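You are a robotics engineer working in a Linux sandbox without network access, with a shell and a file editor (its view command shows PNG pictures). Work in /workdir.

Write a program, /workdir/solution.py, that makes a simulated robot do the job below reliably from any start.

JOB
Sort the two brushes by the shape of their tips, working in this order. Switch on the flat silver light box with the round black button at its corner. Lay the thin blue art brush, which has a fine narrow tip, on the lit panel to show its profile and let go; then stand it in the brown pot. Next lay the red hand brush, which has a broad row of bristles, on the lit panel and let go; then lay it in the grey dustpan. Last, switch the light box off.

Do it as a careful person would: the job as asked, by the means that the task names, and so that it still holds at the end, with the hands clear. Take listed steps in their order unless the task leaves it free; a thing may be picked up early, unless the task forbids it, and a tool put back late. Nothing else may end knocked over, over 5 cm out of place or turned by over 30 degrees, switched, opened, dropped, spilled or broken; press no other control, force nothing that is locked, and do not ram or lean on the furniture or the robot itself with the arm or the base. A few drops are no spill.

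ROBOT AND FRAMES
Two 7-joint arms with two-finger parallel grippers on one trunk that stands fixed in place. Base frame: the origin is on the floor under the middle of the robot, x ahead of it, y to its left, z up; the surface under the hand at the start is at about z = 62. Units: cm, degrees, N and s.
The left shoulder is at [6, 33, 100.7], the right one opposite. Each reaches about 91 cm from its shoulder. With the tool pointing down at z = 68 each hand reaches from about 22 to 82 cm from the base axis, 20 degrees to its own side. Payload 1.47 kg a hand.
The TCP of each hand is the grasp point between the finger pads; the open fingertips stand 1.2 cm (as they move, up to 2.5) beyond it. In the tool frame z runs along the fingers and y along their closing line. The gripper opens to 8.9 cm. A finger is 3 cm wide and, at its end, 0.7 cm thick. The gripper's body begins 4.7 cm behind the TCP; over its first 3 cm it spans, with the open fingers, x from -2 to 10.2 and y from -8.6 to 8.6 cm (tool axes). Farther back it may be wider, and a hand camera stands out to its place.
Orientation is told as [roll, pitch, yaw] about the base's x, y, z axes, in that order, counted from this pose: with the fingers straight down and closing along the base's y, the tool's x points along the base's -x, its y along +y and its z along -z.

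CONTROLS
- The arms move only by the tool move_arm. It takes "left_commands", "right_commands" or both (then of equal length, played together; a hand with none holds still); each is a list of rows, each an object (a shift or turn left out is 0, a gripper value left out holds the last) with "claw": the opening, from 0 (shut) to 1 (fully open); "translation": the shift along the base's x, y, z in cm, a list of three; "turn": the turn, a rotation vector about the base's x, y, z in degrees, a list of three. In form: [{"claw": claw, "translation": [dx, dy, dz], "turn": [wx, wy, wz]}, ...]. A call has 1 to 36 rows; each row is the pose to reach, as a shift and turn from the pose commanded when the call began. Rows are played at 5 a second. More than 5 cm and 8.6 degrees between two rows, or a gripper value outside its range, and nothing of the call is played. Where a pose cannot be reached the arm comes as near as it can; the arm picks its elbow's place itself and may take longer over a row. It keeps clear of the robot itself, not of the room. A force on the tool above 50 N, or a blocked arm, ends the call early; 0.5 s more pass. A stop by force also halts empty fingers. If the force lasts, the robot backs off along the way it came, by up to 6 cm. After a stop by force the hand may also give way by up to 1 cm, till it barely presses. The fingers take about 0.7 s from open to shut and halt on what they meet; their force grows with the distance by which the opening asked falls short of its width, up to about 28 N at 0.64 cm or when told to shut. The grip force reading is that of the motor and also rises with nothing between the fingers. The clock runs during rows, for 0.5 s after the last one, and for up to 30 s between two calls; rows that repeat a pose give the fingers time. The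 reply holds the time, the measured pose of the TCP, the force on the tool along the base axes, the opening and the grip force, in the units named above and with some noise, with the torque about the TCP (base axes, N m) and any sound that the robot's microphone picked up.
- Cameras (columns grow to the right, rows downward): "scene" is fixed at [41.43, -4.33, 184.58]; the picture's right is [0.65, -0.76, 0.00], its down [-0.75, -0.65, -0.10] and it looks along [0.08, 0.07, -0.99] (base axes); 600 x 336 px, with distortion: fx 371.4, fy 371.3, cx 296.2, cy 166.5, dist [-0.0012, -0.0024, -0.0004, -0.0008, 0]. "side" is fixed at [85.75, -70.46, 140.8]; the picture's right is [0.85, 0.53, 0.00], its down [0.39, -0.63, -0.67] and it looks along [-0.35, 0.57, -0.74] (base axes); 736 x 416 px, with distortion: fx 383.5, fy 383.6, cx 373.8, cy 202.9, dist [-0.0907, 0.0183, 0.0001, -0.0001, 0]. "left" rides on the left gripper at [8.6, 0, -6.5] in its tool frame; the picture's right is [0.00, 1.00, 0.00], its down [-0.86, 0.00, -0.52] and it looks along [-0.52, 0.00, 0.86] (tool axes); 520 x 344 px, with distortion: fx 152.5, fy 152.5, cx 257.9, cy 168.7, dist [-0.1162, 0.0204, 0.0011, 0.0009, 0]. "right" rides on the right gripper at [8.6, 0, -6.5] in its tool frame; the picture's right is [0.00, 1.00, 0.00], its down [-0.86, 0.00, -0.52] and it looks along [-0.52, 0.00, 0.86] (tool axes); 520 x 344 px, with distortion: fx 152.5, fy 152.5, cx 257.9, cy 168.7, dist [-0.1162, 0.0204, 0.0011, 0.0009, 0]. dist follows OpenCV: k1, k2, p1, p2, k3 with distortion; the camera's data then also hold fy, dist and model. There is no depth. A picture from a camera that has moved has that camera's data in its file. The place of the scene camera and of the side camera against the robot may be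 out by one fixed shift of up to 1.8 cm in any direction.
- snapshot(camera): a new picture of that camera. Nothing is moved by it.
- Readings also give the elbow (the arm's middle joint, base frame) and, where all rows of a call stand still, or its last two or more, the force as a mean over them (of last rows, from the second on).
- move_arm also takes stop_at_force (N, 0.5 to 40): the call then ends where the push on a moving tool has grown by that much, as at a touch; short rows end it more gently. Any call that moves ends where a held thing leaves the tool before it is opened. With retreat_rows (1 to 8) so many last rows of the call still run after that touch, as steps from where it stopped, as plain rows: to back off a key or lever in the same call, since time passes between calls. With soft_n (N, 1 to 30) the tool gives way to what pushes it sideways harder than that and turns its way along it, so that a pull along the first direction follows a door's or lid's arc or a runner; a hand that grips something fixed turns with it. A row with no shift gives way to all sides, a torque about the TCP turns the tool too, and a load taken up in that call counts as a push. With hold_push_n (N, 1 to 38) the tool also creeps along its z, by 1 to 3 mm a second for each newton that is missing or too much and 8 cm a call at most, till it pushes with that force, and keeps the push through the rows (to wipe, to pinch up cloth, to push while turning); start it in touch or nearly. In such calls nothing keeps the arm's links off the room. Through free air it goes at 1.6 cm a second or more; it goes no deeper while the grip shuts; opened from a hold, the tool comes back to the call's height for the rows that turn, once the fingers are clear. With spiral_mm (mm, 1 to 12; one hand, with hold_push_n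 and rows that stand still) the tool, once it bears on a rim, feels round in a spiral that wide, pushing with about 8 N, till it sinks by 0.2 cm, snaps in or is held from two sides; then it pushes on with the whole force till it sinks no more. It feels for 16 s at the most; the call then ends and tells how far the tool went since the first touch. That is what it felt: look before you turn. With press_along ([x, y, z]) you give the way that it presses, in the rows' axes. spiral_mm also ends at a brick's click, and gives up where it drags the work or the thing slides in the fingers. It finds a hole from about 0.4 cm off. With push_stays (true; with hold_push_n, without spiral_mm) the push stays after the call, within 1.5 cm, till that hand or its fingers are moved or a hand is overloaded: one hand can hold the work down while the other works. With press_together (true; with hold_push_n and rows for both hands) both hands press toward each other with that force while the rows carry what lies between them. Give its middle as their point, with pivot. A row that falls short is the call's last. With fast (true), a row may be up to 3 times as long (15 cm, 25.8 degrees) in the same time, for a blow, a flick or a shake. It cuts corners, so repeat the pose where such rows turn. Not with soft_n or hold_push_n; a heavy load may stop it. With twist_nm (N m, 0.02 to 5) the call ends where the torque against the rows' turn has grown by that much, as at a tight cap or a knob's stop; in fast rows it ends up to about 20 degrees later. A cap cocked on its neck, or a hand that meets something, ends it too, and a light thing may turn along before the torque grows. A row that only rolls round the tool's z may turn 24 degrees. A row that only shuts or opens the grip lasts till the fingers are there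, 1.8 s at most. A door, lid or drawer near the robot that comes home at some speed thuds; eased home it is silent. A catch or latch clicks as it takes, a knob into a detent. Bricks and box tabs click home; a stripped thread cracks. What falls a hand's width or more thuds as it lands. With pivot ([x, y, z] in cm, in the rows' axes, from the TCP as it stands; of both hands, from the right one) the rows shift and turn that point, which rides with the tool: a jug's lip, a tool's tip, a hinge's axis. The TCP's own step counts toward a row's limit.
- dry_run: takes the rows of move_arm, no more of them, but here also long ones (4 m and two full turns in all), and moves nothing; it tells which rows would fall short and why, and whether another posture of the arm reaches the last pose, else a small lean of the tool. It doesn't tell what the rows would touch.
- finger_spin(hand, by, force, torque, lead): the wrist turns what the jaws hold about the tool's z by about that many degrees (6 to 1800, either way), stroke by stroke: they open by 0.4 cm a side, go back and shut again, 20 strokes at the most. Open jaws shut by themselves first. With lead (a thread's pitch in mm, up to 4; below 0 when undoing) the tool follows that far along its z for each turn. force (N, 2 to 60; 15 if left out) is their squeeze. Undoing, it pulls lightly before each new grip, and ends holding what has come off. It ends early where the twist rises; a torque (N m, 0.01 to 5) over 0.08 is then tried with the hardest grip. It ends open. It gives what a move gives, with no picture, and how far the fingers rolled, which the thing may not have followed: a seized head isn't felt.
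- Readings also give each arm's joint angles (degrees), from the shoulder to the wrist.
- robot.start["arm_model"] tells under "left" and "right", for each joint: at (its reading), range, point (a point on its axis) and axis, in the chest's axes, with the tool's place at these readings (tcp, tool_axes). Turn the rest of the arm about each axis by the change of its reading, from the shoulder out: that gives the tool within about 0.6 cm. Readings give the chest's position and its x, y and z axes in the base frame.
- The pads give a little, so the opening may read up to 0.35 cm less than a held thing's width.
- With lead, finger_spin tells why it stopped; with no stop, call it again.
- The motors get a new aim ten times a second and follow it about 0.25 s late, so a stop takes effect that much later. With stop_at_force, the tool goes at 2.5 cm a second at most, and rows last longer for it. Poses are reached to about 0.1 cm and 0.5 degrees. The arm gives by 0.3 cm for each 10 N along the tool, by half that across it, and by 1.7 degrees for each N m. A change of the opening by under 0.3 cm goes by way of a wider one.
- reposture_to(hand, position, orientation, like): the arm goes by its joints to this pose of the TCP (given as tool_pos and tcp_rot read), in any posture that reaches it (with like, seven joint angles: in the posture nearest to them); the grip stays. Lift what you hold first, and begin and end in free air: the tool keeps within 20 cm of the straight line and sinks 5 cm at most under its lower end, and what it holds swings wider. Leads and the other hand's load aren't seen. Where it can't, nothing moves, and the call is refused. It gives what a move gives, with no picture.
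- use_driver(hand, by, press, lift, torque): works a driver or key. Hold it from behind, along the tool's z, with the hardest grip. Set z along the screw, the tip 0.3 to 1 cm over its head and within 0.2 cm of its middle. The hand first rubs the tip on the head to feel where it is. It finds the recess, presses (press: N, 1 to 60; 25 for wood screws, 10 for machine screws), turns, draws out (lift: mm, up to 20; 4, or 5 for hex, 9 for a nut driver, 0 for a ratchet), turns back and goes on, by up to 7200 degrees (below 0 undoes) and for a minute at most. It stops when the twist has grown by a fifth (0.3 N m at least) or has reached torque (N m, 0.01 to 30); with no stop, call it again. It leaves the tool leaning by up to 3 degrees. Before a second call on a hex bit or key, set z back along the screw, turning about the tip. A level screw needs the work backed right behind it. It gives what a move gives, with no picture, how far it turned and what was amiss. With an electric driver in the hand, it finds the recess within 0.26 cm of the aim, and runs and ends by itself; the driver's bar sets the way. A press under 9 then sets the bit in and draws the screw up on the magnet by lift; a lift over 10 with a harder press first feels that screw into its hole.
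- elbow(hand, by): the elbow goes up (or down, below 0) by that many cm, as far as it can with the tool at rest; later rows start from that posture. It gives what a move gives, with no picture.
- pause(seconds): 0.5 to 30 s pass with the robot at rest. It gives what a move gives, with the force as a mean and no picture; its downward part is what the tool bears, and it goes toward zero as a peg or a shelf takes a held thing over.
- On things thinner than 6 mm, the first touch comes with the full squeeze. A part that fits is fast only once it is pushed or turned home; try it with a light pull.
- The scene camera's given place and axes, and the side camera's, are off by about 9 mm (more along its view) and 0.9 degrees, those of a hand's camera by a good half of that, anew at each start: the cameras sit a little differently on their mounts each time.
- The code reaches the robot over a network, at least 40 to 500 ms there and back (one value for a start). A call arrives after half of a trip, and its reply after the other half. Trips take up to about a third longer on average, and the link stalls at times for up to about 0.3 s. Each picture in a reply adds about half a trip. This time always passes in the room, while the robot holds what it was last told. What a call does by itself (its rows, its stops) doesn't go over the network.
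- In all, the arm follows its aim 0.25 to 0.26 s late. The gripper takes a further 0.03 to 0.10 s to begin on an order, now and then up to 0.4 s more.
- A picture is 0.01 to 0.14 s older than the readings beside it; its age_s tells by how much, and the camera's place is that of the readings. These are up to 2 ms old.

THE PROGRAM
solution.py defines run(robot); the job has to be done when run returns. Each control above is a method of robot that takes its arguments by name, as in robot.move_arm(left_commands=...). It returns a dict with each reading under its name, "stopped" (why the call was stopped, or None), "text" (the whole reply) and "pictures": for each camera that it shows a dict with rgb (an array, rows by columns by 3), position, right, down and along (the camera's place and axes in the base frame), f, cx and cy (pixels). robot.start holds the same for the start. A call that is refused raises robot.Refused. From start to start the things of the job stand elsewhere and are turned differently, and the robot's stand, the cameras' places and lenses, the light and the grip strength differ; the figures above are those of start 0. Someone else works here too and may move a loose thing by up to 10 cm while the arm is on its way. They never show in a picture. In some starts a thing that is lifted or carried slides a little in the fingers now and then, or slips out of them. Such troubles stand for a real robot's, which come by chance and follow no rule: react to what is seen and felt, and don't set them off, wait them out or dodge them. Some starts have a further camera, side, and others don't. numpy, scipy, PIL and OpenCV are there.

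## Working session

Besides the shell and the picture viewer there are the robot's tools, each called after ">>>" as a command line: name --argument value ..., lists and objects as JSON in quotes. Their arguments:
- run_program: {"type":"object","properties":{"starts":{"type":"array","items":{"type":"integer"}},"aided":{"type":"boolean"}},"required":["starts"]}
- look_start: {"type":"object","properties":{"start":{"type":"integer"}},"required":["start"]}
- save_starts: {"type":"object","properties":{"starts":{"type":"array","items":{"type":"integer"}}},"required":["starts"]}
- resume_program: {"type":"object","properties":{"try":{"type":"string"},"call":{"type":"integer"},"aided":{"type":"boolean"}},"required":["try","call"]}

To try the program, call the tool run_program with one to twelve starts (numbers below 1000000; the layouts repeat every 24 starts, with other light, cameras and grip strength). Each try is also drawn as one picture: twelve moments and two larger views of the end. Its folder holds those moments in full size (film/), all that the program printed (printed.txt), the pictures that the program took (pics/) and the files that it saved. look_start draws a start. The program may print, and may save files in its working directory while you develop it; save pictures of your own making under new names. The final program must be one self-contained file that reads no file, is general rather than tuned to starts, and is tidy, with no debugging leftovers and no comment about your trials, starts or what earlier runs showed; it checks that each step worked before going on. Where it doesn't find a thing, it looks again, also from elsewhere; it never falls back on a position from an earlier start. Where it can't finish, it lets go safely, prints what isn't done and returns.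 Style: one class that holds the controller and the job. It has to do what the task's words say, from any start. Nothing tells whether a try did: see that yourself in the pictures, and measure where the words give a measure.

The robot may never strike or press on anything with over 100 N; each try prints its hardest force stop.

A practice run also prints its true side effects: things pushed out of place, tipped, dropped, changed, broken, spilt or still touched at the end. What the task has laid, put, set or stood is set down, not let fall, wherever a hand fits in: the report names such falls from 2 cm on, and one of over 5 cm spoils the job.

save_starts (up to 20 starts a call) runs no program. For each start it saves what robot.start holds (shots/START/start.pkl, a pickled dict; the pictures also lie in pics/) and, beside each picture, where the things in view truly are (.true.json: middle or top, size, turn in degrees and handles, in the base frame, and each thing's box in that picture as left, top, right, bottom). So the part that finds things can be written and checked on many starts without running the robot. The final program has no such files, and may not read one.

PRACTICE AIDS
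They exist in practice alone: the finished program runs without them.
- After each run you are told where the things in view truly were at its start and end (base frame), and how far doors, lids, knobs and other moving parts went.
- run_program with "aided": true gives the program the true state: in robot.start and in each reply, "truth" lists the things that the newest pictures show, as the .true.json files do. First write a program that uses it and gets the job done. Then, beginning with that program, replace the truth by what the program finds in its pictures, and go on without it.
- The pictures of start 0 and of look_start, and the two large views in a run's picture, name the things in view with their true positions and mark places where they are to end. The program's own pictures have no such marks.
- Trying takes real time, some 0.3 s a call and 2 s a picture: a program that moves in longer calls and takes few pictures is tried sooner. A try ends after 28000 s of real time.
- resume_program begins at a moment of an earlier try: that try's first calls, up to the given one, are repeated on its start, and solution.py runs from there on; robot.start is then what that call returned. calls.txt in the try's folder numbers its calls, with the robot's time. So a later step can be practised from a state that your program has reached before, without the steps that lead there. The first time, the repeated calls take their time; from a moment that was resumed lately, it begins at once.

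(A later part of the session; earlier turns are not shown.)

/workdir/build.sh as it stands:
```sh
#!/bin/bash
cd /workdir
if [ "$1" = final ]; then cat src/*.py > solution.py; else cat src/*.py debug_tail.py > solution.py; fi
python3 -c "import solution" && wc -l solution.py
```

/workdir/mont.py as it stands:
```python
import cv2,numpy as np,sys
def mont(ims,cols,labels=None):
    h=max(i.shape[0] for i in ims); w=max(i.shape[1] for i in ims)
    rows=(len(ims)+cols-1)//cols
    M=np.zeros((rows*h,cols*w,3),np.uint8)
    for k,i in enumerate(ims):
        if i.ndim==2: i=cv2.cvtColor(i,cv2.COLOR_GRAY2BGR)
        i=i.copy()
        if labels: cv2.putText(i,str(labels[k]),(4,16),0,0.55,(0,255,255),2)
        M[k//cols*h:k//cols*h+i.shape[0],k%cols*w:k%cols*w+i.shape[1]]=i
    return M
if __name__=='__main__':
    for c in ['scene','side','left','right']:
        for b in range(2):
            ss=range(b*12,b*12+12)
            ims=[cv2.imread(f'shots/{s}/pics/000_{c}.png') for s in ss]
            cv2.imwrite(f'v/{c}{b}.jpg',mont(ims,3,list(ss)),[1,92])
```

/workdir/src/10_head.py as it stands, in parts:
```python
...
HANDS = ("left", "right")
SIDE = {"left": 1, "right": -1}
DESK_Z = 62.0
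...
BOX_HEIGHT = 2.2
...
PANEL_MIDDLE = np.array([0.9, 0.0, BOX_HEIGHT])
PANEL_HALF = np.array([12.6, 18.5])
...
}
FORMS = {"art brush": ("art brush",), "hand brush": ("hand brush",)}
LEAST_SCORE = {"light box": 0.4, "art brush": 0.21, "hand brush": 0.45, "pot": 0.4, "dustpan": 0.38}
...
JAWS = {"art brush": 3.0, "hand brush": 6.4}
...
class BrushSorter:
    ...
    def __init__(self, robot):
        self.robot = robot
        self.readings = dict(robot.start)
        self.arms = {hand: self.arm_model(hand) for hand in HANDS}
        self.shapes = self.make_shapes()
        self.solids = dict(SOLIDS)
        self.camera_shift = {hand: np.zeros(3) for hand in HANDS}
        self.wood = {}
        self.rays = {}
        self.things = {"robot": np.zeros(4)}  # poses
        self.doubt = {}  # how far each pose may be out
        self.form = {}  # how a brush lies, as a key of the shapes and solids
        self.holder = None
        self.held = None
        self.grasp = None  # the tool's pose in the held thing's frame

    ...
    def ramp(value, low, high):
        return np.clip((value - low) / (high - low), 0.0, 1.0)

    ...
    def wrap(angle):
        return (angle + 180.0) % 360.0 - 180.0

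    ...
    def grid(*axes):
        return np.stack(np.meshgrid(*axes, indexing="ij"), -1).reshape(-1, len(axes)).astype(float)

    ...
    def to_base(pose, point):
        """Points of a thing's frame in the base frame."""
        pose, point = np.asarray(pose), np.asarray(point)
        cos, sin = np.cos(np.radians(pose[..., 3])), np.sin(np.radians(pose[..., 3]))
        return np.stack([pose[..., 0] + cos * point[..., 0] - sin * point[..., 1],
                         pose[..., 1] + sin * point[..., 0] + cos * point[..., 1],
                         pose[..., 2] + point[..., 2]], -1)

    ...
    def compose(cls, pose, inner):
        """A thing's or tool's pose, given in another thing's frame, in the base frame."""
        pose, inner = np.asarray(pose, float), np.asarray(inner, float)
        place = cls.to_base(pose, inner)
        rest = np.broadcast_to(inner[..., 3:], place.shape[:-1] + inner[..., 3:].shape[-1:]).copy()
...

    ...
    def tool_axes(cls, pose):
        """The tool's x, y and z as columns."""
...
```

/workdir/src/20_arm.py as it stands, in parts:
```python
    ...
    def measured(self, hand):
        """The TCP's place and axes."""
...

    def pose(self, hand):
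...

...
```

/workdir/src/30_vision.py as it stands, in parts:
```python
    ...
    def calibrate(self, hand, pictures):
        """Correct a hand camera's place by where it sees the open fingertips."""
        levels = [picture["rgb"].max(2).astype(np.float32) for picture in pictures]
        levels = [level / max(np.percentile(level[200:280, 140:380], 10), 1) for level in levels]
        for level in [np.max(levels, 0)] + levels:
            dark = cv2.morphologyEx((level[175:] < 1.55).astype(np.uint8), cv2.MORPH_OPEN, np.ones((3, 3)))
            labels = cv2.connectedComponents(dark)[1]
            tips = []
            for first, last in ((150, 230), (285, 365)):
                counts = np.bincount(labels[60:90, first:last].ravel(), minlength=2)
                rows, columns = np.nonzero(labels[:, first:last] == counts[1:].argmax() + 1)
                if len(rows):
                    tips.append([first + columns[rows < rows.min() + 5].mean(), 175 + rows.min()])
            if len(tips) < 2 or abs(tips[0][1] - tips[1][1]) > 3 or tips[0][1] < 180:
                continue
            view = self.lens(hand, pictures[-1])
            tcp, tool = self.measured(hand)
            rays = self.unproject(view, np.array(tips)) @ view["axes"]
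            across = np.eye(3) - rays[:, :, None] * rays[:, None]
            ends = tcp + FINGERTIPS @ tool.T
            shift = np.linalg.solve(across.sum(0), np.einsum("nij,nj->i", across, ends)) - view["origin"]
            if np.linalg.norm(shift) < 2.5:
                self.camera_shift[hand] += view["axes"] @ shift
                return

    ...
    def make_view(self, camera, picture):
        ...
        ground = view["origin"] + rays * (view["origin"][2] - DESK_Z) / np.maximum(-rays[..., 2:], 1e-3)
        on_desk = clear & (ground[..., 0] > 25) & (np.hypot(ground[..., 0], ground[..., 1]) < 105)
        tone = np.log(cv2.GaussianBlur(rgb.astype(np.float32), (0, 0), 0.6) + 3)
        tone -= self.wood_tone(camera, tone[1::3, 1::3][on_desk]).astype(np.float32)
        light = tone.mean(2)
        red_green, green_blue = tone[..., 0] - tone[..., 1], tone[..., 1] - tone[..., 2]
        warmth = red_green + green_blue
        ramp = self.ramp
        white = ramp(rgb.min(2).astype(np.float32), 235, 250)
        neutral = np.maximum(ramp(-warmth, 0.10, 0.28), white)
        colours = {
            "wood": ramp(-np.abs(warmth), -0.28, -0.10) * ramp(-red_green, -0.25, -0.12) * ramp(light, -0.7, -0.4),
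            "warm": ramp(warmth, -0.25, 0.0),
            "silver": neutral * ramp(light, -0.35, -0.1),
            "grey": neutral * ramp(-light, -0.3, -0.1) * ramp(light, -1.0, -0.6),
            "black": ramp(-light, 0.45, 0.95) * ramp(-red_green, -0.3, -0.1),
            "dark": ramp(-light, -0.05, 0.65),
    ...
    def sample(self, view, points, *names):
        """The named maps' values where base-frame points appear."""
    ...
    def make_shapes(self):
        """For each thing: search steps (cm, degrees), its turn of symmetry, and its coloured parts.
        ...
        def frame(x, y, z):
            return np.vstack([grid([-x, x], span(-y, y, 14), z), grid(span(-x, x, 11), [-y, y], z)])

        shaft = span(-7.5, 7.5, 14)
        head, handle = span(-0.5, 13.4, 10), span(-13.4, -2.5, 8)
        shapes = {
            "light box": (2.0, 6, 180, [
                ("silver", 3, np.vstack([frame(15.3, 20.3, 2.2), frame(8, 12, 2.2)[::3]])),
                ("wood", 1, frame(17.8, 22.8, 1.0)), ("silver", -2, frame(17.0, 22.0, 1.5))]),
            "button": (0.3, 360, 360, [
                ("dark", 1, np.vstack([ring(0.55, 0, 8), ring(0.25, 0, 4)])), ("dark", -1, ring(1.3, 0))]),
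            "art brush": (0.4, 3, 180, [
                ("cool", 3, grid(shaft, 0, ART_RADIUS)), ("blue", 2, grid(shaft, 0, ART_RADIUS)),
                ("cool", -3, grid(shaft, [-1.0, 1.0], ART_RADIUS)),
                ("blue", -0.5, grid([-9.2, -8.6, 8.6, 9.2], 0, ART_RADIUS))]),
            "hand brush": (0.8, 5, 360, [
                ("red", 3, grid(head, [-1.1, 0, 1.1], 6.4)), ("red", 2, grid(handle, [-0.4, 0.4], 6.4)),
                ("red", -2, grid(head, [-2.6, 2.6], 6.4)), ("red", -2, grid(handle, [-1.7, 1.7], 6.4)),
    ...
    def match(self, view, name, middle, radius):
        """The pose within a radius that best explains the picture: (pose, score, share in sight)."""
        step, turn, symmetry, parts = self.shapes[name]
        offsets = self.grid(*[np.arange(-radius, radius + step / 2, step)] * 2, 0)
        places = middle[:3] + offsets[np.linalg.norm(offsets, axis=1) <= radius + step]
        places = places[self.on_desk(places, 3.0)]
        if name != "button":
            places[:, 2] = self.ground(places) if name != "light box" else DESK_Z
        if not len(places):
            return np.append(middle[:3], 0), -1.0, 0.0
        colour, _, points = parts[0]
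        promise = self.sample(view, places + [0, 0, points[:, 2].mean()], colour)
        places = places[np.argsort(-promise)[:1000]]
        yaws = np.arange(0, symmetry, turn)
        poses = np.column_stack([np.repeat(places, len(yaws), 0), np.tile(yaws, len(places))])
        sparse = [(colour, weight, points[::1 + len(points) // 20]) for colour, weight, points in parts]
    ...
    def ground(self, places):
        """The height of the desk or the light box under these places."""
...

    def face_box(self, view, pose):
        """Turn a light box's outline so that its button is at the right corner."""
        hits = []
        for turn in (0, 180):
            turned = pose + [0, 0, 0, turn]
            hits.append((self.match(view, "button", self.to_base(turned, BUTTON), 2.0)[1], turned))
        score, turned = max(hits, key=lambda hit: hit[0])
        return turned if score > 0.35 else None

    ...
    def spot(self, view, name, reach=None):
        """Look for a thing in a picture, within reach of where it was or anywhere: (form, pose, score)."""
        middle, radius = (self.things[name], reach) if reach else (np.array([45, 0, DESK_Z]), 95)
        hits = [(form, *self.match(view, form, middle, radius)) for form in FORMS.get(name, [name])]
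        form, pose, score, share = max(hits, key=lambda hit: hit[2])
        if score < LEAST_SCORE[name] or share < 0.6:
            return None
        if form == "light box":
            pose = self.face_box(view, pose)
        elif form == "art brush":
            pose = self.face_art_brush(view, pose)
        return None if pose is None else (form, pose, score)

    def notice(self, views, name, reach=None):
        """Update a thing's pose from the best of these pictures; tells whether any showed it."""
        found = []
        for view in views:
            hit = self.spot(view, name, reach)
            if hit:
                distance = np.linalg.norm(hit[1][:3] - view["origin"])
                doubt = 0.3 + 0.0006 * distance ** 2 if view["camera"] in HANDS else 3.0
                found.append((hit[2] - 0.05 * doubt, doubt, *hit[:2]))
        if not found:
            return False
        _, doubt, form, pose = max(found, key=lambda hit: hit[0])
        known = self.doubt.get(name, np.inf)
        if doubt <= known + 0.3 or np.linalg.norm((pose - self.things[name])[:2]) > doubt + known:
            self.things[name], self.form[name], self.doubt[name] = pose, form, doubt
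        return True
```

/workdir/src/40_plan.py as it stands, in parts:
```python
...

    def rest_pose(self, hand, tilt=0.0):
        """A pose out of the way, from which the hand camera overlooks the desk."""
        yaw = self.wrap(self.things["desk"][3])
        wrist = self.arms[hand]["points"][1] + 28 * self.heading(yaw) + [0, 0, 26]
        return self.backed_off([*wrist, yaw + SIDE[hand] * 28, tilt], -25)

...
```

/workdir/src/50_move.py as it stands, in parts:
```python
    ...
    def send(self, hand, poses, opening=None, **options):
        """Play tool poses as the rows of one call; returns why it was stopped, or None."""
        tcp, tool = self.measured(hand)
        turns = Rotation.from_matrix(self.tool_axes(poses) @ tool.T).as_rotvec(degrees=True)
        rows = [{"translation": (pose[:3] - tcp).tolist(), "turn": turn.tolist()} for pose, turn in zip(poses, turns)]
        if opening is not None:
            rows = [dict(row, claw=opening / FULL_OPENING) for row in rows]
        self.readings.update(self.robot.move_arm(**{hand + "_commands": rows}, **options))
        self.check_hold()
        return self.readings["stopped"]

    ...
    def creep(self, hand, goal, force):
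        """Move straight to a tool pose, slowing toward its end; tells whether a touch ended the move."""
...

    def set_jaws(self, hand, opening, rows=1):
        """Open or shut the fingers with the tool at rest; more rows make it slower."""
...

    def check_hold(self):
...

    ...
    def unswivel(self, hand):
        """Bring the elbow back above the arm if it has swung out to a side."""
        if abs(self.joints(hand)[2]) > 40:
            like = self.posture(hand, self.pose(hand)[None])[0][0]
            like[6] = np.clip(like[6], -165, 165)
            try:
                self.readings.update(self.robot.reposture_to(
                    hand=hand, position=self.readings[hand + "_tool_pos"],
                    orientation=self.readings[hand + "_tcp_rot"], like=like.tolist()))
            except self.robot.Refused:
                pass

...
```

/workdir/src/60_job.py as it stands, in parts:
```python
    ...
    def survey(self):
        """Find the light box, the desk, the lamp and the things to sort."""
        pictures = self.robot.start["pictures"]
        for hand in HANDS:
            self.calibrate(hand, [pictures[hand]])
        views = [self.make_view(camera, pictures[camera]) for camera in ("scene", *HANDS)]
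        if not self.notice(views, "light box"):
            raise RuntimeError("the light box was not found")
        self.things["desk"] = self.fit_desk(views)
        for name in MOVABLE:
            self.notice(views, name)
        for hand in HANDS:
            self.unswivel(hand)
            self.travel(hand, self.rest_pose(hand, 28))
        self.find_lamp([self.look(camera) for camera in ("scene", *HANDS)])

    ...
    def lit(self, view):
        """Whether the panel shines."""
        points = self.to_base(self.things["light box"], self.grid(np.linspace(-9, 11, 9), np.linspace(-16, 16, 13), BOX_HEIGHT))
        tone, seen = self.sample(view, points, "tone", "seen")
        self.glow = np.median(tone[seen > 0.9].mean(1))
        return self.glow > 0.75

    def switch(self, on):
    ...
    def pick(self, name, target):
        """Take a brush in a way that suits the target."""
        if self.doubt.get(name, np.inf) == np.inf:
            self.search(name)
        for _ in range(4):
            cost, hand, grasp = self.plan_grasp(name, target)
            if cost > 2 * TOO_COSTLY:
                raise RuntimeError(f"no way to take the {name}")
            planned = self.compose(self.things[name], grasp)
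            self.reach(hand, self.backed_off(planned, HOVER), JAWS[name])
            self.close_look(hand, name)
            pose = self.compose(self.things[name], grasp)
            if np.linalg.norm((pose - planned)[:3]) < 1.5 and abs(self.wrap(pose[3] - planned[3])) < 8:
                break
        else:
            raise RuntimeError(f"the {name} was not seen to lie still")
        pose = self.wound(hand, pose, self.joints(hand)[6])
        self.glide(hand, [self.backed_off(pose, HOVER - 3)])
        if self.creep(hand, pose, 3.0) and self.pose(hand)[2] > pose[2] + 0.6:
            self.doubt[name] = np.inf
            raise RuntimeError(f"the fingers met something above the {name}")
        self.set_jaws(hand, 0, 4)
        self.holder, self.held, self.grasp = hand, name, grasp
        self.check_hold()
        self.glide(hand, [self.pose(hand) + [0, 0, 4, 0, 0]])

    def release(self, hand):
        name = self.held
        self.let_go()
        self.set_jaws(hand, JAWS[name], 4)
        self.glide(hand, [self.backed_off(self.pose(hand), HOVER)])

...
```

```bash
cd /workdir; python3 - <<'E'
def sub(p,a,b,n=1):
    p='/workdir/src/'+p; s=open(p).read(); assert a in s,(p,a); open(p,'w').write(s.replace(a,b) if n==0 else s.replace(a,b,n))
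sub('10_head.py','''        self.shapes = self.make_shapes()
''','''        self.aim = {hand: self.measured(hand) for hand in HANDS}  # the pose last commanded
        self.shapes = self.make_shapes()
''')
sub('50_move.py','''        tcp, tool = self.measured(hand)
        turns''','''        tcp, tool = self.aim[hand]
        turns''')
sub('50_move.py','''        self.check_hold()
        return self.readings["stopped"]''','''        self.aim[hand] = poses[-1, :3], self.tool_axes(poses[-1])
        tcp, tool = self.measured(hand)
        astray = np.linalg.norm(tcp - self.aim[hand][0]) > 0.8 or np.abs(tool - self.aim[hand][1]).max() > 0.04
        if self.readings["stopped"] or astray:
            self.aim[hand] = tcp, tool
        self.check_hold()
        return self.readings["stopped"]''')
sub('50_move.py','''like=like.tolist()))
''','''like=like.tolist()))
                self.aim[hand] = self.measured(hand)
''')
sub('30_vision.py','''ramp(rgb.min(2).astype(np.float32), 235, 250)''','''ramp(rgb.min(2).astype(np.float32), 212, 236)''')
sub('60_job.py','''        points = self.to_base(self.things["light box"], self.grid(np.linspace(-9, 11, 9), np.linspace(-16, 16, 13), BOX_HEIGHT))
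        tone, seen = self.sample(view, points, "tone", "seen")
        self.glow = np.median(tone[seen > 0.9].mean(1))
        return self.glow > 0.75
''','''        points = PANEL_MIDDLE + self.grid(np.linspace(-10, 10, 9), np.linspace(-16, 16, 13), 0)
        return self.sample(view, self.to_base(self.things["light box"], points), "white").mean() > 0
''')
sub('40_plan.py','''    def rest_pose(self, hand, tilt=0.0):
        """A pose out of the way, from which the hand camera overlooks the desk."""
        yaw = self.wrap(self.things["desk"][3])
''','''    def rest_pose(self, hand, inward=0.0, tilt=0.0):
        """A high pose near the shoulder; swung inward, the hand camera overlooks the desk."""
        yaw = self.wrap(self.things["desk"][3]) - SIDE[hand] * inward
''')
sub('60_job.py','self.rest_pose(hand, 28)','self.rest_pose(hand, 30, 28)')
sub('60_job.py','''        if self.creep(hand, pose, 3.0) and self.pose(hand)[2] > pose[2] + 0.6:''','''        self.creep(hand, pose - [0, 0, 0.3 * (name == "art brush"), 0, 0], 2.5)
        if self.pose(hand)[2] > pose[2] + 0.6:''')
E
./build.sh
```

```text
1093 solution.py
```

>>> run_program --starts '[0,1]' --aided true

```text
start 0: the program ran to its end; ended at 93 s after 33 calls; force stops 0; side effects: brush is still touched; picture: runs/008_start0/film.png
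truly, at the start (base frame, cm): light box power button middle [53.0, -6.5, 64.2], slid to -0.0 (shut 0.0, open 0.2); art brush middle [46.4, 25.3, 62.5], turned 81.0 degrees; light box top top [67.9, 10.0, 64.2], turned -90.0 degrees; brush water pot middle [38.5, 52.8, 66.2], turned -123.0 degrees; hand brush middle [41.0, 3.1, 65.9], turned -90.0 degrees; dustpan middle [58.5, -30.3, 65.2], turned -13.0 degrees; light box middle [67.0, 10.0, 63.1], turned -90.0 degrees; paper blending stump middle [61.0, 43.0, 62.7], turned -90.0 degrees
truly, at the end (base frame, cm): art brush middle [33.8, 32.7, 99.6], turned -152.0 degrees; light box top top [67.9, 10.0, 64.2], turned -90.0 degrees; brush water pot middle [38.5, 52.8, 66.2], turned -123.0 degrees; hand brush middle [41.0, 3.1, 65.9], turned -90.0 degrees; dustpan middle [58.5, -30.3, 65.2], turned -13.0 degrees; fixative sprayer middle [11.0, -63.0, 91.2], turned 60.0 degrees; cotton rag middle [33.5, -66.4, 80.3], its own corners [[21.5, -55.3, 80.3], [22.0, -76.9, 80.4], [43.9, -76.6, 80.3], [43.5, -55.1, 80.5]], 100% lying open; fixative sprayer trigger middle [9.5, -65.7, 98.0], turned to -0.0 degrees (shut 0.0, open 20.0)
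truly, parts that move: light box power button slides from 0 (shut) to 2 (open) mm: -0 at the start, -0 to 1.4 on the way, -0 at the end; fixative sprayer trigger turns from 0 (shut) to 20 (open) degrees: -0 at the start, -0 to -0 on the way, -0 at the end; top plan chest drawer slides from 0 (shut) to 613 (open) mm: 0 at the start, 0 to 0 on the way, 0 at the end; second plan chest drawer slides from 0 (shut) to 613 (open) mm: 0 at the start, 0 to 0 on the way, 0 at the end; third plan chest drawer slides from 0 (shut) to 613 (open) mm: 0 at the start, 0 to 0 on the way, 0 at the end; desk lamp switch slides from 0 (shut) to 2 (open) mm: -0 at the start, -0 to -0 on the way, -0 at the end
e l t73 p[66.96, 10.88, 76.75] r[0.0, 0.1, 60.2] F[0.2, 0.3, -0.1] w0.86 q[5, 51, 21, 79, -20, 54, -89] 
#25 snap left
   pot: True [38.9 52.9 62.   0. ]  d2.0 sc [0.7] err [0.4 0.1] 0 tilt 0
   dustpan: False [ 58.4 -29.5  62.  345.6]  d1.1 sc [0.14] 
   hand brush: False [ 41.5   3.3  62.  270.9]  d1.0 sc [0.23] 
   light box: False [67.5 10.1 62.  -0. ]  dinf sc [0.49] 
Trying again: the light box is no longer where it was
   plan_ending ['light box'] -> (np.float64(1.252555313966376), array([ 67. ,  11. ,  66.8, 420. ,   0. ]))   (0.7s)
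#26 move l t76 p[67.07, 10.96, 76.76] r[0.0, 0.1, 60.2] F[0.2, -0.3, -0.1] w0.86 q[5, 51, 21, 78, -20, 54, -89] 
#27 snap left
   pot: True [38.9 52.9 62.   0. ]  d2.0 sc [0.71] err [0.4 0.1] 0 tilt 0
   dustpan: False [ 58.4 -29.5  62.  345.6]  d1.1 sc [0.14] 
   hand brush: False [ 41.5   3.3  62.  270.9]  d1.0 sc [0.23] 
   light box: False [67.5 10.1 62.  -0. ]  dinf sc [0.57] 
Trying again: the light box is no longer where it was
   plan_ending ['light box'] -> (np.float64(1.2524072127699974), array([ 67. ,  11. ,  66.8, 420. ,   0. ]))   (0.7s)
#28 move l t80 p[67.06, 10.95, 76.76] r[0.0, 0.1, 60.2] F[0.9, -0.7, -0.5] w0.86 q[5, 51, 21, 78, -20, 54, -89] 
#29 snap left
   pot: True [38.9 52.9 62.   0. ]  d2.0 sc [0.7] err [0.4 0.1] 0 tilt 0
   dustpan: False [ 58.4 -29.5  62.  345.6]  d1.1 sc [0.14] 
   hand brush: False [ 41.5   3.3  62.  270.9]  d1.0 sc [0.23] 
   light box: False [67.5 10.1 62.  -0. ]  dinf sc [0.49] 
Trying again: the light box is no longer where it was
   plan_ending ['light box'] -> (np.float64(1.252265189307063), array([ 67. ,  11. ,  66.8, 420. ,   0. ]))   (0.6s)
#30 move l t84 p[67.06, 11.09, 76.76] r[0.0, 0.1, 60.2] F[0.1, 0.8, 0.4] w0.86 q[5, 51, 21, 79, -20, 54, -89] 
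#31 snap left
   pot: True [38.9 52.9 62.   0. ]  d2.0 sc [0.71] err [0.4 0.1] 0 tilt 0
   dustpan: False [ 58.4 -29.5  62.  345.6]  d1.1 sc [0.14] 
   hand brush: False [ 41.5   3.3  62.  270.9]  d1.0 sc [0.23] 
   light box: False [67.5 10.1 62.  -0. ]  dinf sc [0.57] 
Trying again: the light box is no longer where it was
#32 move l t89 p[46.3, 19.89, 97.26] r[0.1, 0.4, 60.2] F[0.8, -0.8, 1.0] w0.86 q[-12, -10, 28, 125, 6, 64, -106] 
#33 move l t93 p[34.16, 32.95, 101.6] r[-0.1, 0.2, 28.0] F[-0.5, 0.9, -0.7] w0.86 q[-8, -40, 6, 143, 4, 77, -156] 
Not done: lay the art brush on the lit panel; stand the art brush in the pot; lay the hand brush on the lit panel; lay the hand brush in the dustpan; switch the light box off

start 1: the program ran to its end; ended at 95 s after 35 calls; force stops 0; side effects: brush is still touched; picture: runs/008_start1/film.png
truly, at the start (base frame, cm): light box power button middle [58.0, -6.5, 64.2], slid to -0.0 (shut 0.0, open 0.2); art brush middle [37.9, 30.8, 62.5], turned 91.0 degrees; light box top top [72.9, 10.0, 64.2], turned -90.0 degrees; brush water pot middle [52.1, 48.0, 66.2], turned -77.0 degrees; hand brush middle [46.0, 3.1, 65.9], turned -90.0 degrees; dustpan middle [66.6, -28.0, 65.2], turned 11.0 degrees; paper blending stump middle [66.0, 43.0, 62.7], turned -90.0 degrees; light box middle [72.0, 10.0, 63.1], turned -90.0 degrees
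truly, at the end (base frame, cm): light box power button middle [58.0, -6.5, 64.2], slid to -0.0 (shut 0.0, open 0.2); art brush middle [34.6, 33.1, 98.8], turned -152.0 degrees; light box top top [72.9, 10.0, 64.2], turned -90.0 degrees; brush water pot middle [52.1, 48.0, 66.2], turned -77.0 degrees; hand brush middle [46.0, 3.1, 65.9], turned -90.0 degrees; dustpan middle [66.6, -28.0, 65.2], turned 11.0 degrees; fixative sprayer middle [16.0, -63.0, 91.2], turned 60.0 degrees; cotton rag middle [38.5, -66.4, 80.3], its own corners [[26.5, -55.3, 80.3], [27.0, -76.9, 80.4], [48.9, -76.6, 80.3], [48.5, -55.1, 80.5]], 100% lying open
truly, parts that move: light box power button slides from 0 (shut) to 2 (open) mm: -0 at the start, -0 to 1.2 on the way, -0 at the end; top plan chest drawer slides from 0 (shut) to 613 (open) mm: 0 at the start, 0 to 0 on the way, 0 at the end; second plan chest drawer slides from 0 (shut) to 613 (open) mm: 0 at the start, 0 to 0 on the way, 0 at the end; third plan chest drawer slides from 0 (shut) to 613 (open) mm: 0 at the start, 0 to 0 on the way, 0 at the end; desk lamp switch slides from 0 (shut) to 2 (open) mm: -0 at the start, -0 to -0 on the way, -0 at the end
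8, 77.04] r[0.0, -20.2, -43.4] F[0.2, 0.1, 0.7] w0.92 q[34, 54, -19, 78, 39, 36, 132] 
#27 snap left
   pot: False [52.2 48.  62.   0. ]  d1.7 sc [0.0] 
   dustpan: True [ 66.6 -28.1  62.   10.7]  d1.1 sc [0.75] err [ 0.  -0.1] -0 tilt 0
   hand brush: False [ 46.4   3.   62.  270.7]  d1.0 sc [0.14] 
   light box: False [71.9  9.8 62.   1. ]  dinf sc [0.3] 
Trying again: the light box is no longer where it was
   plan_ending ['light box'] -> (np.float64(1.3761757782976174), array([ 73.1,   6.7,  67.1, 316. ,  20. ]))   (0.7s)
#28 move l t75 p[73.03, 6.82, 77.04] r[0.0, -20.2, -43.4] F[-0.5, 0.3, 0.0] w0.92 q[34, 54, -19, 78, 39, 36, 132] 
#29 snap left
   pot: False [52.2 48.  62.   0. ]  d1.7 sc [0.0] 
   dustpan: True [ 66.6 -28.1  62.   10.7]  d1.1 sc [0.75] err [ 0.  -0.1] -0 tilt 0
   hand brush: False [ 46.4   3.   62.  270.7]  d1.0 sc [0.14] 
   light box: False [71.9  9.8 62.   1. ]  dinf sc [0.3] 
Trying again: the light box is no longer where it was
   plan_ending ['light box'] -> (np.float64(1.3764142054175414), array([ 73.1,   6.7,  67.1, 316. ,  20. ]))   (0.7s)
#30 move l t79 p[72.96, 6.79, 77.06] r[0.0, -20.2, -43.4] F[0.6, 0.5, 0.0] w0.92 q[34, 54, -19, 78, 39, 36, 132] 
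#31 snap left
   pot: False [52.2 48.  62.   0. ]  d1.7 sc [0.0] 
   dustpan: True [ 66.6 -28.1  62.   10.7]  d1.1 sc [0.76] err [ 0.  -0.1] -0 tilt 0
   hand brush: False [ 46.4   3.   62.  270.7]  d1.0 sc [0.15] 
   light box: False [71.9  9.8 62.   1. ]  dinf sc [0.3] 
Trying again: the light box is no longer where it was
   plan_ending ['light box'] -> (np.float64(1.377029789918242), array([ 73.1,   6.7,  67.1, 316. ,  20. ]))   (0.6s)
#32 move l t83 p[72.97, 6.82, 77.05] r[0.0, -20.2, -43.4] F[0.0, 0.0, -1.2] w0.92 q[34, 54, -19, 78, 39, 36, 132] 
#33 snap left
   pot: False [52.2 48.  62.   0. ]  d1.7 sc [0.0] 
   dustpan: True [ 66.6 -28.1  62.   10.7]  d1.1 sc [0.75] err [ 0.  -0.1] -0 tilt 0
   hand brush: False [ 46.4   3.   62.  270.7]  d1.0 sc [0.15] 
   light box: False [71.9  9.8 62.   1. ]  dinf sc [0.38] 
Trying again: the light box is no longer where it was
#34 move l t89 p[48.96, 12.03, 89.36] r[0.2, -10.2, 172.2] F[1.2, -0.4, -0.3] w0.92 q[24, 13, 1, 111, 3, 65, 15] 
#35 move l t95 p[33.94, 32.73, 101.65] r[0.3, 0.0, 27.6] F[0.2, 0.0, -0.9] w0.92 q[32, -44, -23, 142, -16, 80, -134] 
Not done: lay the art brush on the lit panel; stand the art brush in the pot; lay the hand brush on the lit panel; lay the hand brush in the dustpan; switch the light box off
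```

```bash
cd /workdir; cat > lg.py <<'E'
import sys,re
for d in sys.argv[1].split(','):
    lo,hi=(map(int,sys.argv[2].split('-')) if len(sys.argv)>2 else (0,999)); n=0
    for l in open(f'runs/{d}/printed.txt'):
        m=re.match(r'#(\d+)',l)
        if m: n=int(m[1])
        if lo<=n<=hi and not (len(sys.argv)>3 and re.match(r'   (pot|dustpan|hand brush|art brush|light box):',l)): print(l.rstrip().replace('the force on the tool changed by as much as was asked;','').replace('np.float64','')[:210])
E
python3 lg.py 008_start0 13-24; python3 - <<'E'
import cv2,glob
from mont import mont
fs=[]
for s in (0,1):
    a=sorted(glob.glob(f'runs/008_start{s}/pics/*.png'))[4:]
    fs+= a[1:3]+a[5:7]
cv2.imwrite('v/a.jpg',mont([cv2.imread(f) for f in fs],4,[f.split('/')[-1][:-4] for f in fs]),[1,88])
E
```

```text
#13 snap left
   lit [] -> True   (0.0s)
   plan_grasp ['art brush', 'light box'] -> ((3.3070952758380217), 'left', array([ -1. ,  -0. ,   2.6, 180. ,   0. ]))   (1.4s)
#14 move l t35 p[50.19, 9.23, 80.77] r[0.1, 0.0, 152.5] F[0.0, 0.3, -0.3] w2.98 q[28, 19, 0, 121, 0, 40, 1]
#15 move l t40 p[46.81, 24.87, 76.46] r[-0.1, -0.3, -99.4] F[-0.1, 0.4, -0.2] w2.98 q[31, 14, -19, 140, 10, 28, 84]
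#16 snap left
   pot: False [38.9 52.9 62.   0. ]  d2.0 sc [0.07]
   dustpan: False [ 58.4 -29.5  62.  345.6]  d1.1 sc [0.17]
   hand brush: False [ 41.5   3.3  62.  270.9]  d1.0 sc [0.38]
   art brush: True [46.4 25.8 62.  80.4]  d0.6 sc [0.76] err [0.  0.5] -1 tilt 0
#17 move l t43 p[46.4, 24.86, 73.54] r[-0.1, -0.3, -99.5] F[0.5, 0.1, -0.2] w2.98 q[33, 18, -19, 140, 16, 23, 80]
#18 move l t48 p[46.28, 24.87, 64.51] r[-0.1, -0.2, -99.5] F[-0.3, -0.1, 1.0] w2.98 q[23, 35, -8, 136, 26, 10, 72] stopped in row 23 (left hand):  the commanded pose now l
#19 move l t55 p[46.3, 24.88, 64.54] r[0.0, -0.3, -99.5] F[0.1, -0.4, 0.3] w0.86 q[23, 35, -8, 136, 26, 10, 72]
#20 move l t57 p[46.4, 24.93, 68.49] r[0.0, -0.3, -99.5] F[-0.5, 0.5, -0.2] w0.86 q[28, 28, -13, 138, 23, 16, 74]
   plan_ending ['light box'] -> ((2.9496349570697857), array([ 67. ,  11. ,  66.8, 420. ,   0. ]))   (0.7s)
#21 move l t63 p[61.19, 10.16, 76.8] r[-0.1, 0.1, -174.6] F[-1.0, 0.0, -0.4] w0.86 q[24, 39, -2, 96, 2, 45, 27]
#22 move l t69 p[67.04, 10.93, 76.76] r[0.0, 0.1, 60.2] F[-0.7, -0.5, 0.2] w0.86 q[5, 51, 21, 78, -20, 54, -89]
#23 snap left
   pot: True [38.9 52.9 62.   0. ]  d2.0 sc [0.69] err [0.4 0.1] 0 tilt 0
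   dustpan: False [ 58.4 -29.5  62.  345.6]  d1.1 sc [0.14]
   hand brush: False [ 41.5   3.3  62.  270.9]  d1.0 sc [0.23]
   light box: False [67.5 10.1 62.  -0. ]  d1.4 sc [0.4]
Trying again: the light box is no longer where it was
   plan_ending ['light box'] -> ((1.252102728220244), array([ 67. ,  11. ,  66.8, 420. ,   0. ]))   (0.6s)
#24 move l t73 p[66.96, 10.88, 76.75] r[0.0, 0.1, 60.2] F[0.2, 0.3, -0.1] w0.86 q[5, 51, 21, 79, -20, 54, -89]
```

View /workdir/v/a.jpg

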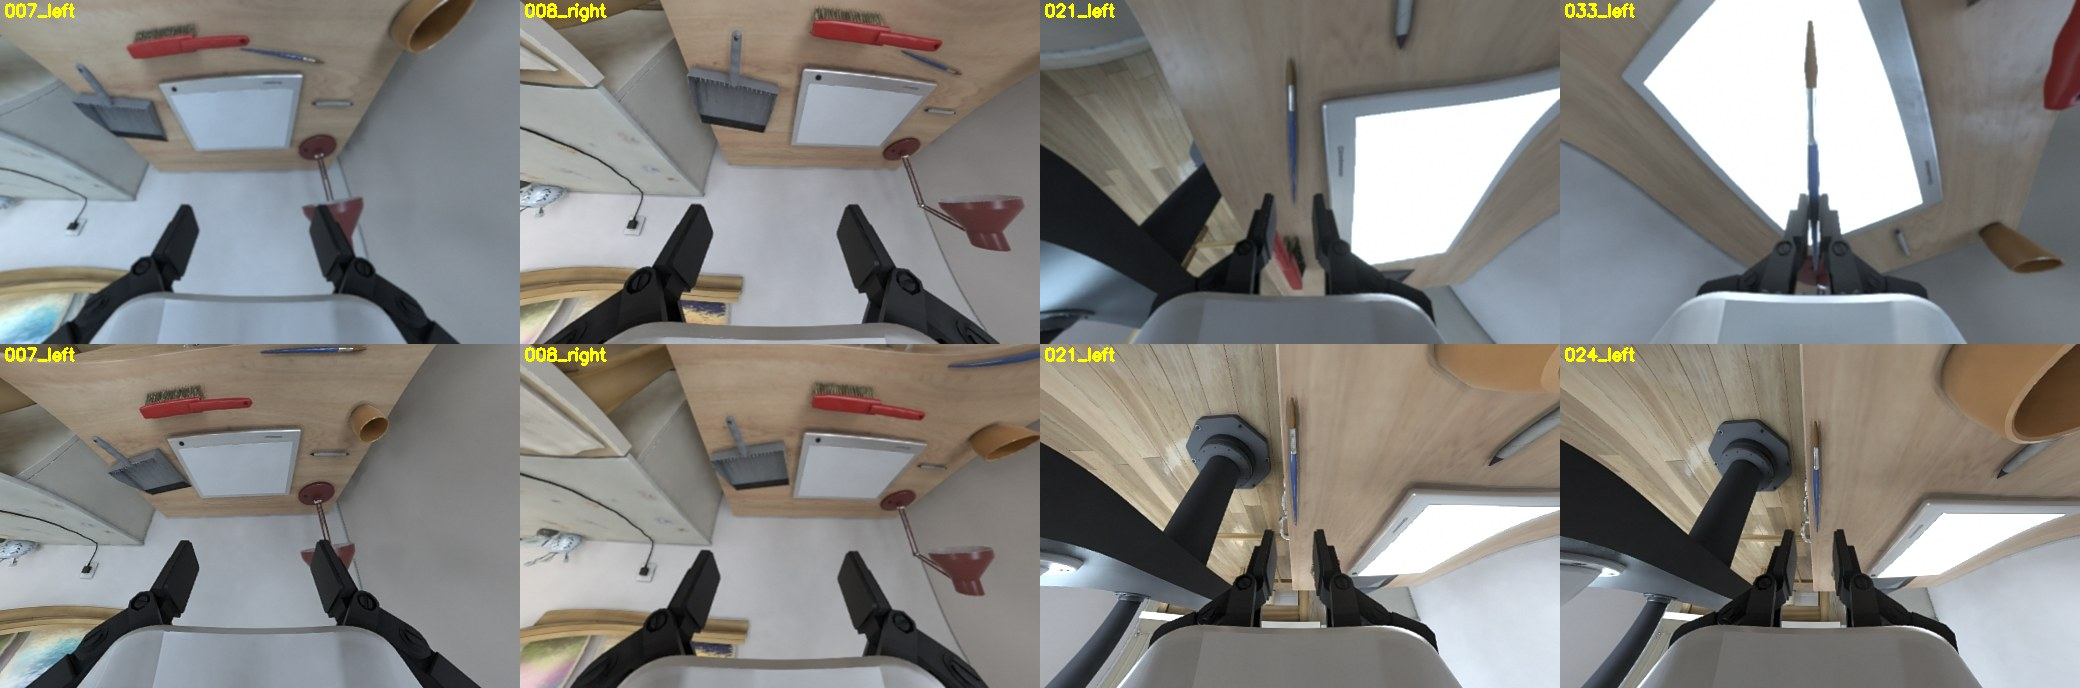

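```bash
cd /workdir; cat > ed.py <<'E'
def sub(p,a,b,n=1):
    p='/workdir/src/'+p; s=open(p).read(); assert a in s,(p,a); open(p,'w').write(s.replace(a,b) if n==0 else s.replace(a,b,n))
def between(p,a,b,new):
    p='/workdir/src/'+p; s=open(p).read(); i=s.index(a); j=s.index(b,i) if b else len(s); open(p,'w').write(s[:i]+new+s[j:])
E
python3 - <<'E'
from ed import *
sub('30_vision.py','''            "button": (0.3''','''            "lit box": (1.5, 6, 360, [
                ("white", 1, PANEL_MIDDLE + np.vstack([frame(*PANEL_HALF - 0.8, 0), frame(*PANEL_HALF - 3, 0)])),
                ("white", -1, PANEL_MIDDLE + frame(*PANEL_HALF + 0.8, 0)), ("wood", 0.3, frame(17.0, 22.0, 2.0))]),
            "button": (0.3''')
sub('30_vision.py','''self.ground(places) if name != "light box" else DESK_Z''','''DESK_Z if name in FORMS["light box"] else self.ground(places)''')
sub('30_vision.py','''        if score < LEAST_SCORE[name] or share < 0.6:
            return None
        if form == "light box":
            pose = self.face_box(view, pose)
''','''        if score < LEAST_SCORE[name] or share < 0.55:
            return None
        if name == "light box":
            form, pose = name, self.face_box(view, pose)
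''')
sub('30_vision.py','''        return None if pose is None else (form, pose, score)''','''        return None if pose is None else (form, pose, score, share)''')
sub('30_vision.py','''                doubt = 0.3 + 0.0006 * distance ** 2 if view["camera"] in HANDS else 3.0
''','''                doubt = (0.3 + 0.0006 * distance ** 2 if view["camera"] in HANDS else 3.0) / hit[3] ** 3
''')
sub('30_vision.py','''        """Turn a light box's outline so that its button is at the right corner."""
''','''        """Turn a light box's outline so that its button is at the right corner."""
        if "light box" in self.things:
            flipped = abs(self.wrap(pose[3] - self.things["light box"][3])) > 90
            return self.compose(pose, [2 * PANEL_MIDDLE[0], 0, 0, 180]) if flipped else pose
''')
sub('10_head.py','''FORMS = {"art''','''FORMS = {"light box": ("light box", "lit box"), "art''')
sub('60_job.py','self.set_jaws(hand, 0, 4)','self.set_jaws(hand, 0, 2)')
sub('60_job.py','self.set_jaws(hand, JAWS[name], 4)','self.set_jaws(hand, JAWS[name], 3)')
E
grep -n "flipped" src/30_vision.py; ./build.sh
```

```text
262:            flipped = abs(self.wrap(pose[3] - self.things["light box"][3])) > 90
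263:            return self.compose(pose, [2 * PANEL_MIDDLE[0], 0, 0, 180]) if flipped else pose
1099 solution.py
```

```bash
cd /workdir; python3 - <<'E'
from ed import *
between('30_vision.py','''            "lit box": (1.5''','''            "button": (0.3''','''            "lit panel": (1.5, 6, 180, [
                ("white", 1, np.vstack([frame(*PANEL_HALF - inset, BOX_HEIGHT) for inset in (0.8, 3)])),
                ("white", -1, frame(*PANEL_HALF + 0.8, BOX_HEIGHT))]),
''')
sub('10_head.py','"lit box"','"lit panel"')
between('30_vision.py','''            flipped = abs''','''        hits = []
        for turn in (0, 180)''','''            return pose + [0, 0, 0, 180 * (abs(self.wrap(pose[3] - self.things["light box"][3])) > 90)]
''')
sub('30_vision.py','''            form, pose = name, self.face_box(view, pose)
''','''            pose = self.face_box(view, pose)
            if form == "lit panel" and pose is not None:
                form, pose = name, self.compose(pose, [-PANEL_MIDDLE[0], 0, 0, 0])
''')
E
./build.sh
```

```text
1100 solution.py
```

>>> run_program --starts '[0,1]' --aided true

```text
start 0: the program ran to its end; ended at 181 s after 70 calls; force stops 0; side effects: none; picture: runs/009_start0/film.png
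truly, at the start (base frame, cm): light box power button middle [53.0, -6.5, 64.2], slid to -0.0 (shut 0.0, open 0.2); art brush middle [46.4, 25.3, 62.5], turned 81.0 degrees; light box top top [67.9, 10.0, 64.2], turned -90.0 degrees; brush water pot middle [38.5, 52.8, 66.2], turned -123.0 degrees; hand brush middle [41.0, 3.1, 65.9], turned -90.0 degrees; dustpan middle [58.5, -30.3, 65.2], turned -13.0 degrees; light box middle [67.0, 10.0, 63.1], turned -90.0 degrees; paper blending stump middle [61.0, 43.0, 62.7], turned -90.0 degrees
truly, at the end (base frame, cm): light box power button middle [53.0, -6.5, 64.2], slid to -0.0 (shut 0.0, open 0.2); art brush middle [37.3, 56.3, 71.8], turned 108.0 degrees; light box top top [67.9, 10.0, 64.2], turned -90.0 degrees; brush water pot middle [38.5, 52.8, 66.2], turned -123.0 degrees; hand brush middle [62.0, 9.9, 68.1], turned -91.0 degrees; dustpan middle [58.5, -30.3, 65.2], turned -13.0 degrees; fixative sprayer middle [11.0, -63.0, 91.2], turned 60.0 degrees; cotton rag middle [33.5, -66.4, 80.3], its own corners [[21.5, -55.3, 80.3], [22.0, -76.9, 80.4], [43.9, -76.6, 80.3], [43.5, -55.1, 80.5]], 100% lying open; fixative sprayer trigger middle [9.5, -65.7, 98.0], turned to -0.0 degrees (shut 0.0, open 20.0)
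truly, parts that move: light box power button slides from 0 (shut) to 2 (open) mm: -0 at the start, -0 to 1.4 on the way, -0 at the end; fixative sprayer trigger turns from 0 (shut) to 20 (open) degrees: -0 at the start, -0 to -0 on the way, -0 at the end; top plan chest drawer slides from 0 (shut) to 613 (open) mm: 0 at the start, 0 to 0 on the way, 0 at the end; second plan chest drawer slides from 0 (shut) to 613 (open) mm: 0 at the start, 0 to 0 on the way, 0 at the end; third plan chest drawer slides from 0 (shut) to 613 (open) mm: 0 at the start, 0 to 0 on the way, 0 at the end; desk lamp switch slides from 0 (shut) to 2 (open) mm: -0 at the start, -0 to -0 on the way, -0 at the end
.58, 77.25] r[-0.2, -0.2, 90.2] F[-1.3, 0.1, -0.2] w6.38 q[91, 31, -49, 124, 37, 40, -73] 
#49 move l t147 p[41.28, 0.54, 68.06] r[-0.1, -0.3, 90.2] F[-0.8, -0.7, 0.5] w6.38 q[82, 43, -37, 121, 50, 32, -82] 
#50 move l t149 p[41.23, 0.51, 68.08] r[-0.2, -0.2, 90.2] F[0.1, -0.2, 0.3] w3.57 q[82, 43, -37, 121, 50, 32, -82] 
#51 move l t151 p[41.19, 0.59, 72.01] r[-0.2, -0.3, 90.2] F[-0.6, 0.8, -2.0] w3.57 q[86, 38, -41, 123, 44, 35, -78] 
   plan_ending ['light box'] -> (np.float64(2.9240395407164566), array([ 62.1,   7.4,  70.4, 449.4,   0. ]))   (1.0s)
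#52 move l t156 p[62.32, 7.44, 80.36] r[-0.4, 0.0, 89.5] F[0.3, -0.1, -2.1] w3.57 q[58, 49, -45, 88, 38, 59, -88] 
#53 snap left
   pot: False [38.4 53.2 62.   0. ]  d1.7 sc [0.09] 
   dustpan: False [ 58.3 -29.6  62.  345.6]  d1.4 sc [0.14] 
   art brush: False [38.4 53.2 62.   0. ] standing brush dinf sc [0.09] 
   light box: True [67.2 10.3 62.  -0.6]  d1.7 sc [0.31, 0.64] err [0.2 0.3] -1 tilt 0
#54 move l t162 p[62.07, 7.36, 70.38] r[-0.4, 0.0, 89.6] F[0.5, -0.3, -1.7] w3.57 q[54, 58, -39, 87, 44, 50, -90] 
#55 move l t164 p[62.1, 7.4, 70.39] r[-0.1, 0.4, 89.6] F[-0.3, 0.5, 0.4] w6.39 q[54, 58, -38, 87, 44, 50, -91] 
#56 move l t167 p[62.05, 7.5, 82.34] r[-0.1, 0.3, 89.6] F[0.4, -0.5, -0.8] w6.39 q[58, 46, -45, 88, 36, 61, -87] 
#57 snap left
   pot: False [38.4 53.2 62.   0. ]  d1.7 sc [0.11] 
   dustpan: False [ 58.3 -29.6  62.  345.6]  d1.4 sc [0.15] 
   art brush: False [38.4 53.2 62.   0. ] standing brush dinf sc [0.14] 
   hand brush: False [ 62.1   7.4  62.  270. ]  dinf sc [0.25] 
Trying again: the hand brush is no longer where it was
#58 move l t174 p[33.97, 33.01, 101.71] r[-0.1, -0.1, 27.9] F[-0.3, -0.6, 0.8] w8.86 q[49, -51, -34, 141, -26, 85, -124] 
#59 snap scene
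#60 snap left
#61 snap right
   hand brush: False [ 62.1   7.4  62.  270. ]  dinf sc [0.27, 0.3, 0.29] 
Trying again: the hand brush was not found
#62 snap scene
#63 snap left
#64 snap right
   hand brush: False [ 62.1   7.4  62.  270. ]  dinf sc [0.27, 0.3, 0.29] 
Trying again: the hand brush was not found
#65 snap scene
#66 snap left
#67 snap right
   hand brush: False [ 62.1   7.4  62.  270. ]  dinf sc [0.27, 0.3, 0.29] 
Trying again: the hand brush was not found
#68 snap scene
#69 snap left
#70 snap right
   hand brush: False [ 62.1   7.4  62.  270. ]  dinf sc [0.27, 0.3, 0.29] 
Trying again: the hand brush was not found
Not done: lay the hand brush on the lit panel; lay the hand brush in the dustpan; switch the light box off

start 1: the program ran to its end; ended at 179 s after 65 calls; force stops 0; side effects: hand brush is still touched; picture: runs/009_start1/film.png
truly, at the start (base frame, cm): light box power button middle [58.0, -6.5, 64.2], slid to -0.0 (shut 0.0, open 0.2); art brush middle [37.9, 30.8, 62.5], turned 91.0 degrees; light box top top [72.9, 10.0, 64.2], turned -90.0 degrees; brush water pot middle [52.1, 48.0, 66.2], turned -77.0 degrees; hand brush middle [46.0, 3.1, 65.9], turned -90.0 degrees; dustpan middle [66.6, -28.0, 65.2], turned 11.0 degrees; paper blending stump middle [66.0, 43.0, 62.7], turned -90.0 degrees; light box middle [72.0, 10.0, 63.1], turned -90.0 degrees
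truly, at the end (base frame, cm): light box power button middle [58.0, -6.5, 64.2], slid to -0.0 (shut 0.0, open 0.2); art brush middle [52.9, 51.6, 71.8], turned 78.0 degrees; light box top top [72.9, 10.0, 64.2], turned -90.0 degrees; brush water pot middle [52.1, 48.0, 66.2], turned -77.0 degrees; hand brush middle [36.4, 34.0, 99.2], turned -153.0 degrees; dustpan middle [66.6, -28.0, 65.2], turned 11.0 degrees; fixative sprayer middle [16.0, -63.0, 91.2], turned 60.0 degrees; cotton rag middle [38.5, -66.4, 80.3], its own corners [[26.5, -55.3, 80.3], [27.0, -76.9, 80.4], [48.9, -76.6, 80.3], [48.5, -55.1, 80.5]], 100% lying open
truly, parts that move: light box power button slides from 0 (shut) to 2 (open) mm: -0 at the start, -0 to 1.2 on the way, -0 at the end; top plan chest drawer slides from 0 (shut) to 613 (open) mm: 0 at the start, 0 to 0 on the way, 0 at the end; second plan chest drawer slides from 0 (shut) to 613 (open) mm: 0 at the start, 0 to 0 on the way, 0 at the end; third plan chest drawer slides from 0 (shut) to 613 (open) mm: 0 at the start, 0 to 0 on the way, 0 at the end; desk lamp switch slides from 0 (shut) to 2 (open) mm: -0 at the start, -0 to -0 on the way, -0 at the end; fourth plan chest drawer slides from 0 (shut) to 613 (open) mm: 0 at the start, 0 to 0 on the way, 0 at the end
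t64(3.0904357826598745), array([ 65.2,   6.4,  70.4, 449.5,   0. ]))   (1.2s)
#56 move l t156 p[65.22, 6.32, 80.42] r[0.2, -0.3, 89.7] F[0.4, 0.1, -2.9] w3.6 q[9, 48, 22, 77, -19, 59, -56] 
#57 snap left
   pot: False [52.3 48.4 62.   0. ]  d1.9 sc [0.1] 
   dustpan: False [ 66.6 -29.1  62.    9.6]  d1.6 sc [0.11] 
   art brush: False [52.3 48.4 62.   0. ] standing brush dinf sc [0.13] 
   light box: False [72.2  9.3 62.  -0.5]  dinf sc [0.36, 0.37] 
Trying again: the light box is no longer where it was
   plan_ending ['light box'] -> (np.float64(3.090994957080844), array([ 65.2,   6.4,  70.4, 449.5,   0. ]))   (1.2s)
#58 move l t160 p[65.22, 6.32, 80.43] r[0.2, -0.3, 89.7] F[0.4, -0.3, -2.8] w3.6 q[9, 48, 22, 77, -19, 59, -56] 
#59 snap left
   pot: False [52.3 48.4 62.   0. ]  d1.9 sc [0.05] 
   dustpan: False [ 66.6 -29.1  62.    9.6]  d1.6 sc [0.11] 
   art brush: False [52.3 48.4 62.   0. ] standing brush dinf sc [0.13] 
   light box: False [72.2  9.3 62.  -0.5]  dinf sc [0.36, 0.37] 
Trying again: the light box is no longer where it was
   plan_ending ['light box'] -> (np.float64(3.090994957080844), array([ 65.2,   6.4,  70.4, 449.5,   0. ]))   (1.1s)
#60 move l t164 p[65.22, 6.35, 80.47] r[0.2, -0.3, 89.7] F[0.6, 0.4, -2.3] w3.6 q[9, 48, 22, 77, -19, 59, -56] 
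#61 snap left
   pot: False [52.3 48.4 62.   0. ]  d1.9 sc [0.06] 
   dustpan: False [ 66.6 -29.1  62.    9.6]  d1.6 sc [0.11] 
   art brush: False [52.3 48.4 62.   0. ] standing brush dinf sc [0.14] 
   light box: False [72.2  9.3 62.  -0.5]  dinf sc [0.36, 0.47] 
Trying again: the light box is no longer where it was
   plan_ending ['light box'] -> (np.float64(3.0904151679139202), array([ 65.2,   6.4,  70.4, 449.5,   0. ]))   (1.1s)
#62 move l t169 p[65.23, 6.34, 80.46] r[0.2, -0.3, 89.7] F[-0.4, -0.5, -2.3] w3.59 q[9, 48, 22, 77, -19, 59, -56] 
#63 snap left
   pot: False [52.3 48.4 62.   0. ]  d1.9 sc [0.05] 
   dustpan: False [ 66.6 -29.1  62.    9.6]  d1.6 sc [0.11] 
   art brush: False [52.3 48.4 62.   0. ] standing brush dinf sc [0.14] 
   light box: False [72.2  9.3 62.  -0.5]  dinf sc [0.36, 0.47] 
Trying again: the light box is no longer where it was
#64 move l t174 p[45.14, 11.68, 101.74] r[0.3, -0.4, 68.0] F[0.4, -0.5, -2.5] w3.59 q[0, -7, 28, 115, 3, 71, -86] 
#65 move l t179 p[33.97, 32.65, 101.53] r[0.3, -0.2, 27.5] F[-0.6, 0.1, -2.8] w3.59 q[-6, -40, 5, 143, 3, 77, -155] 
Not done: lay the hand brush on the lit panel; lay the hand brush in the dustpan; switch the light box off
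```

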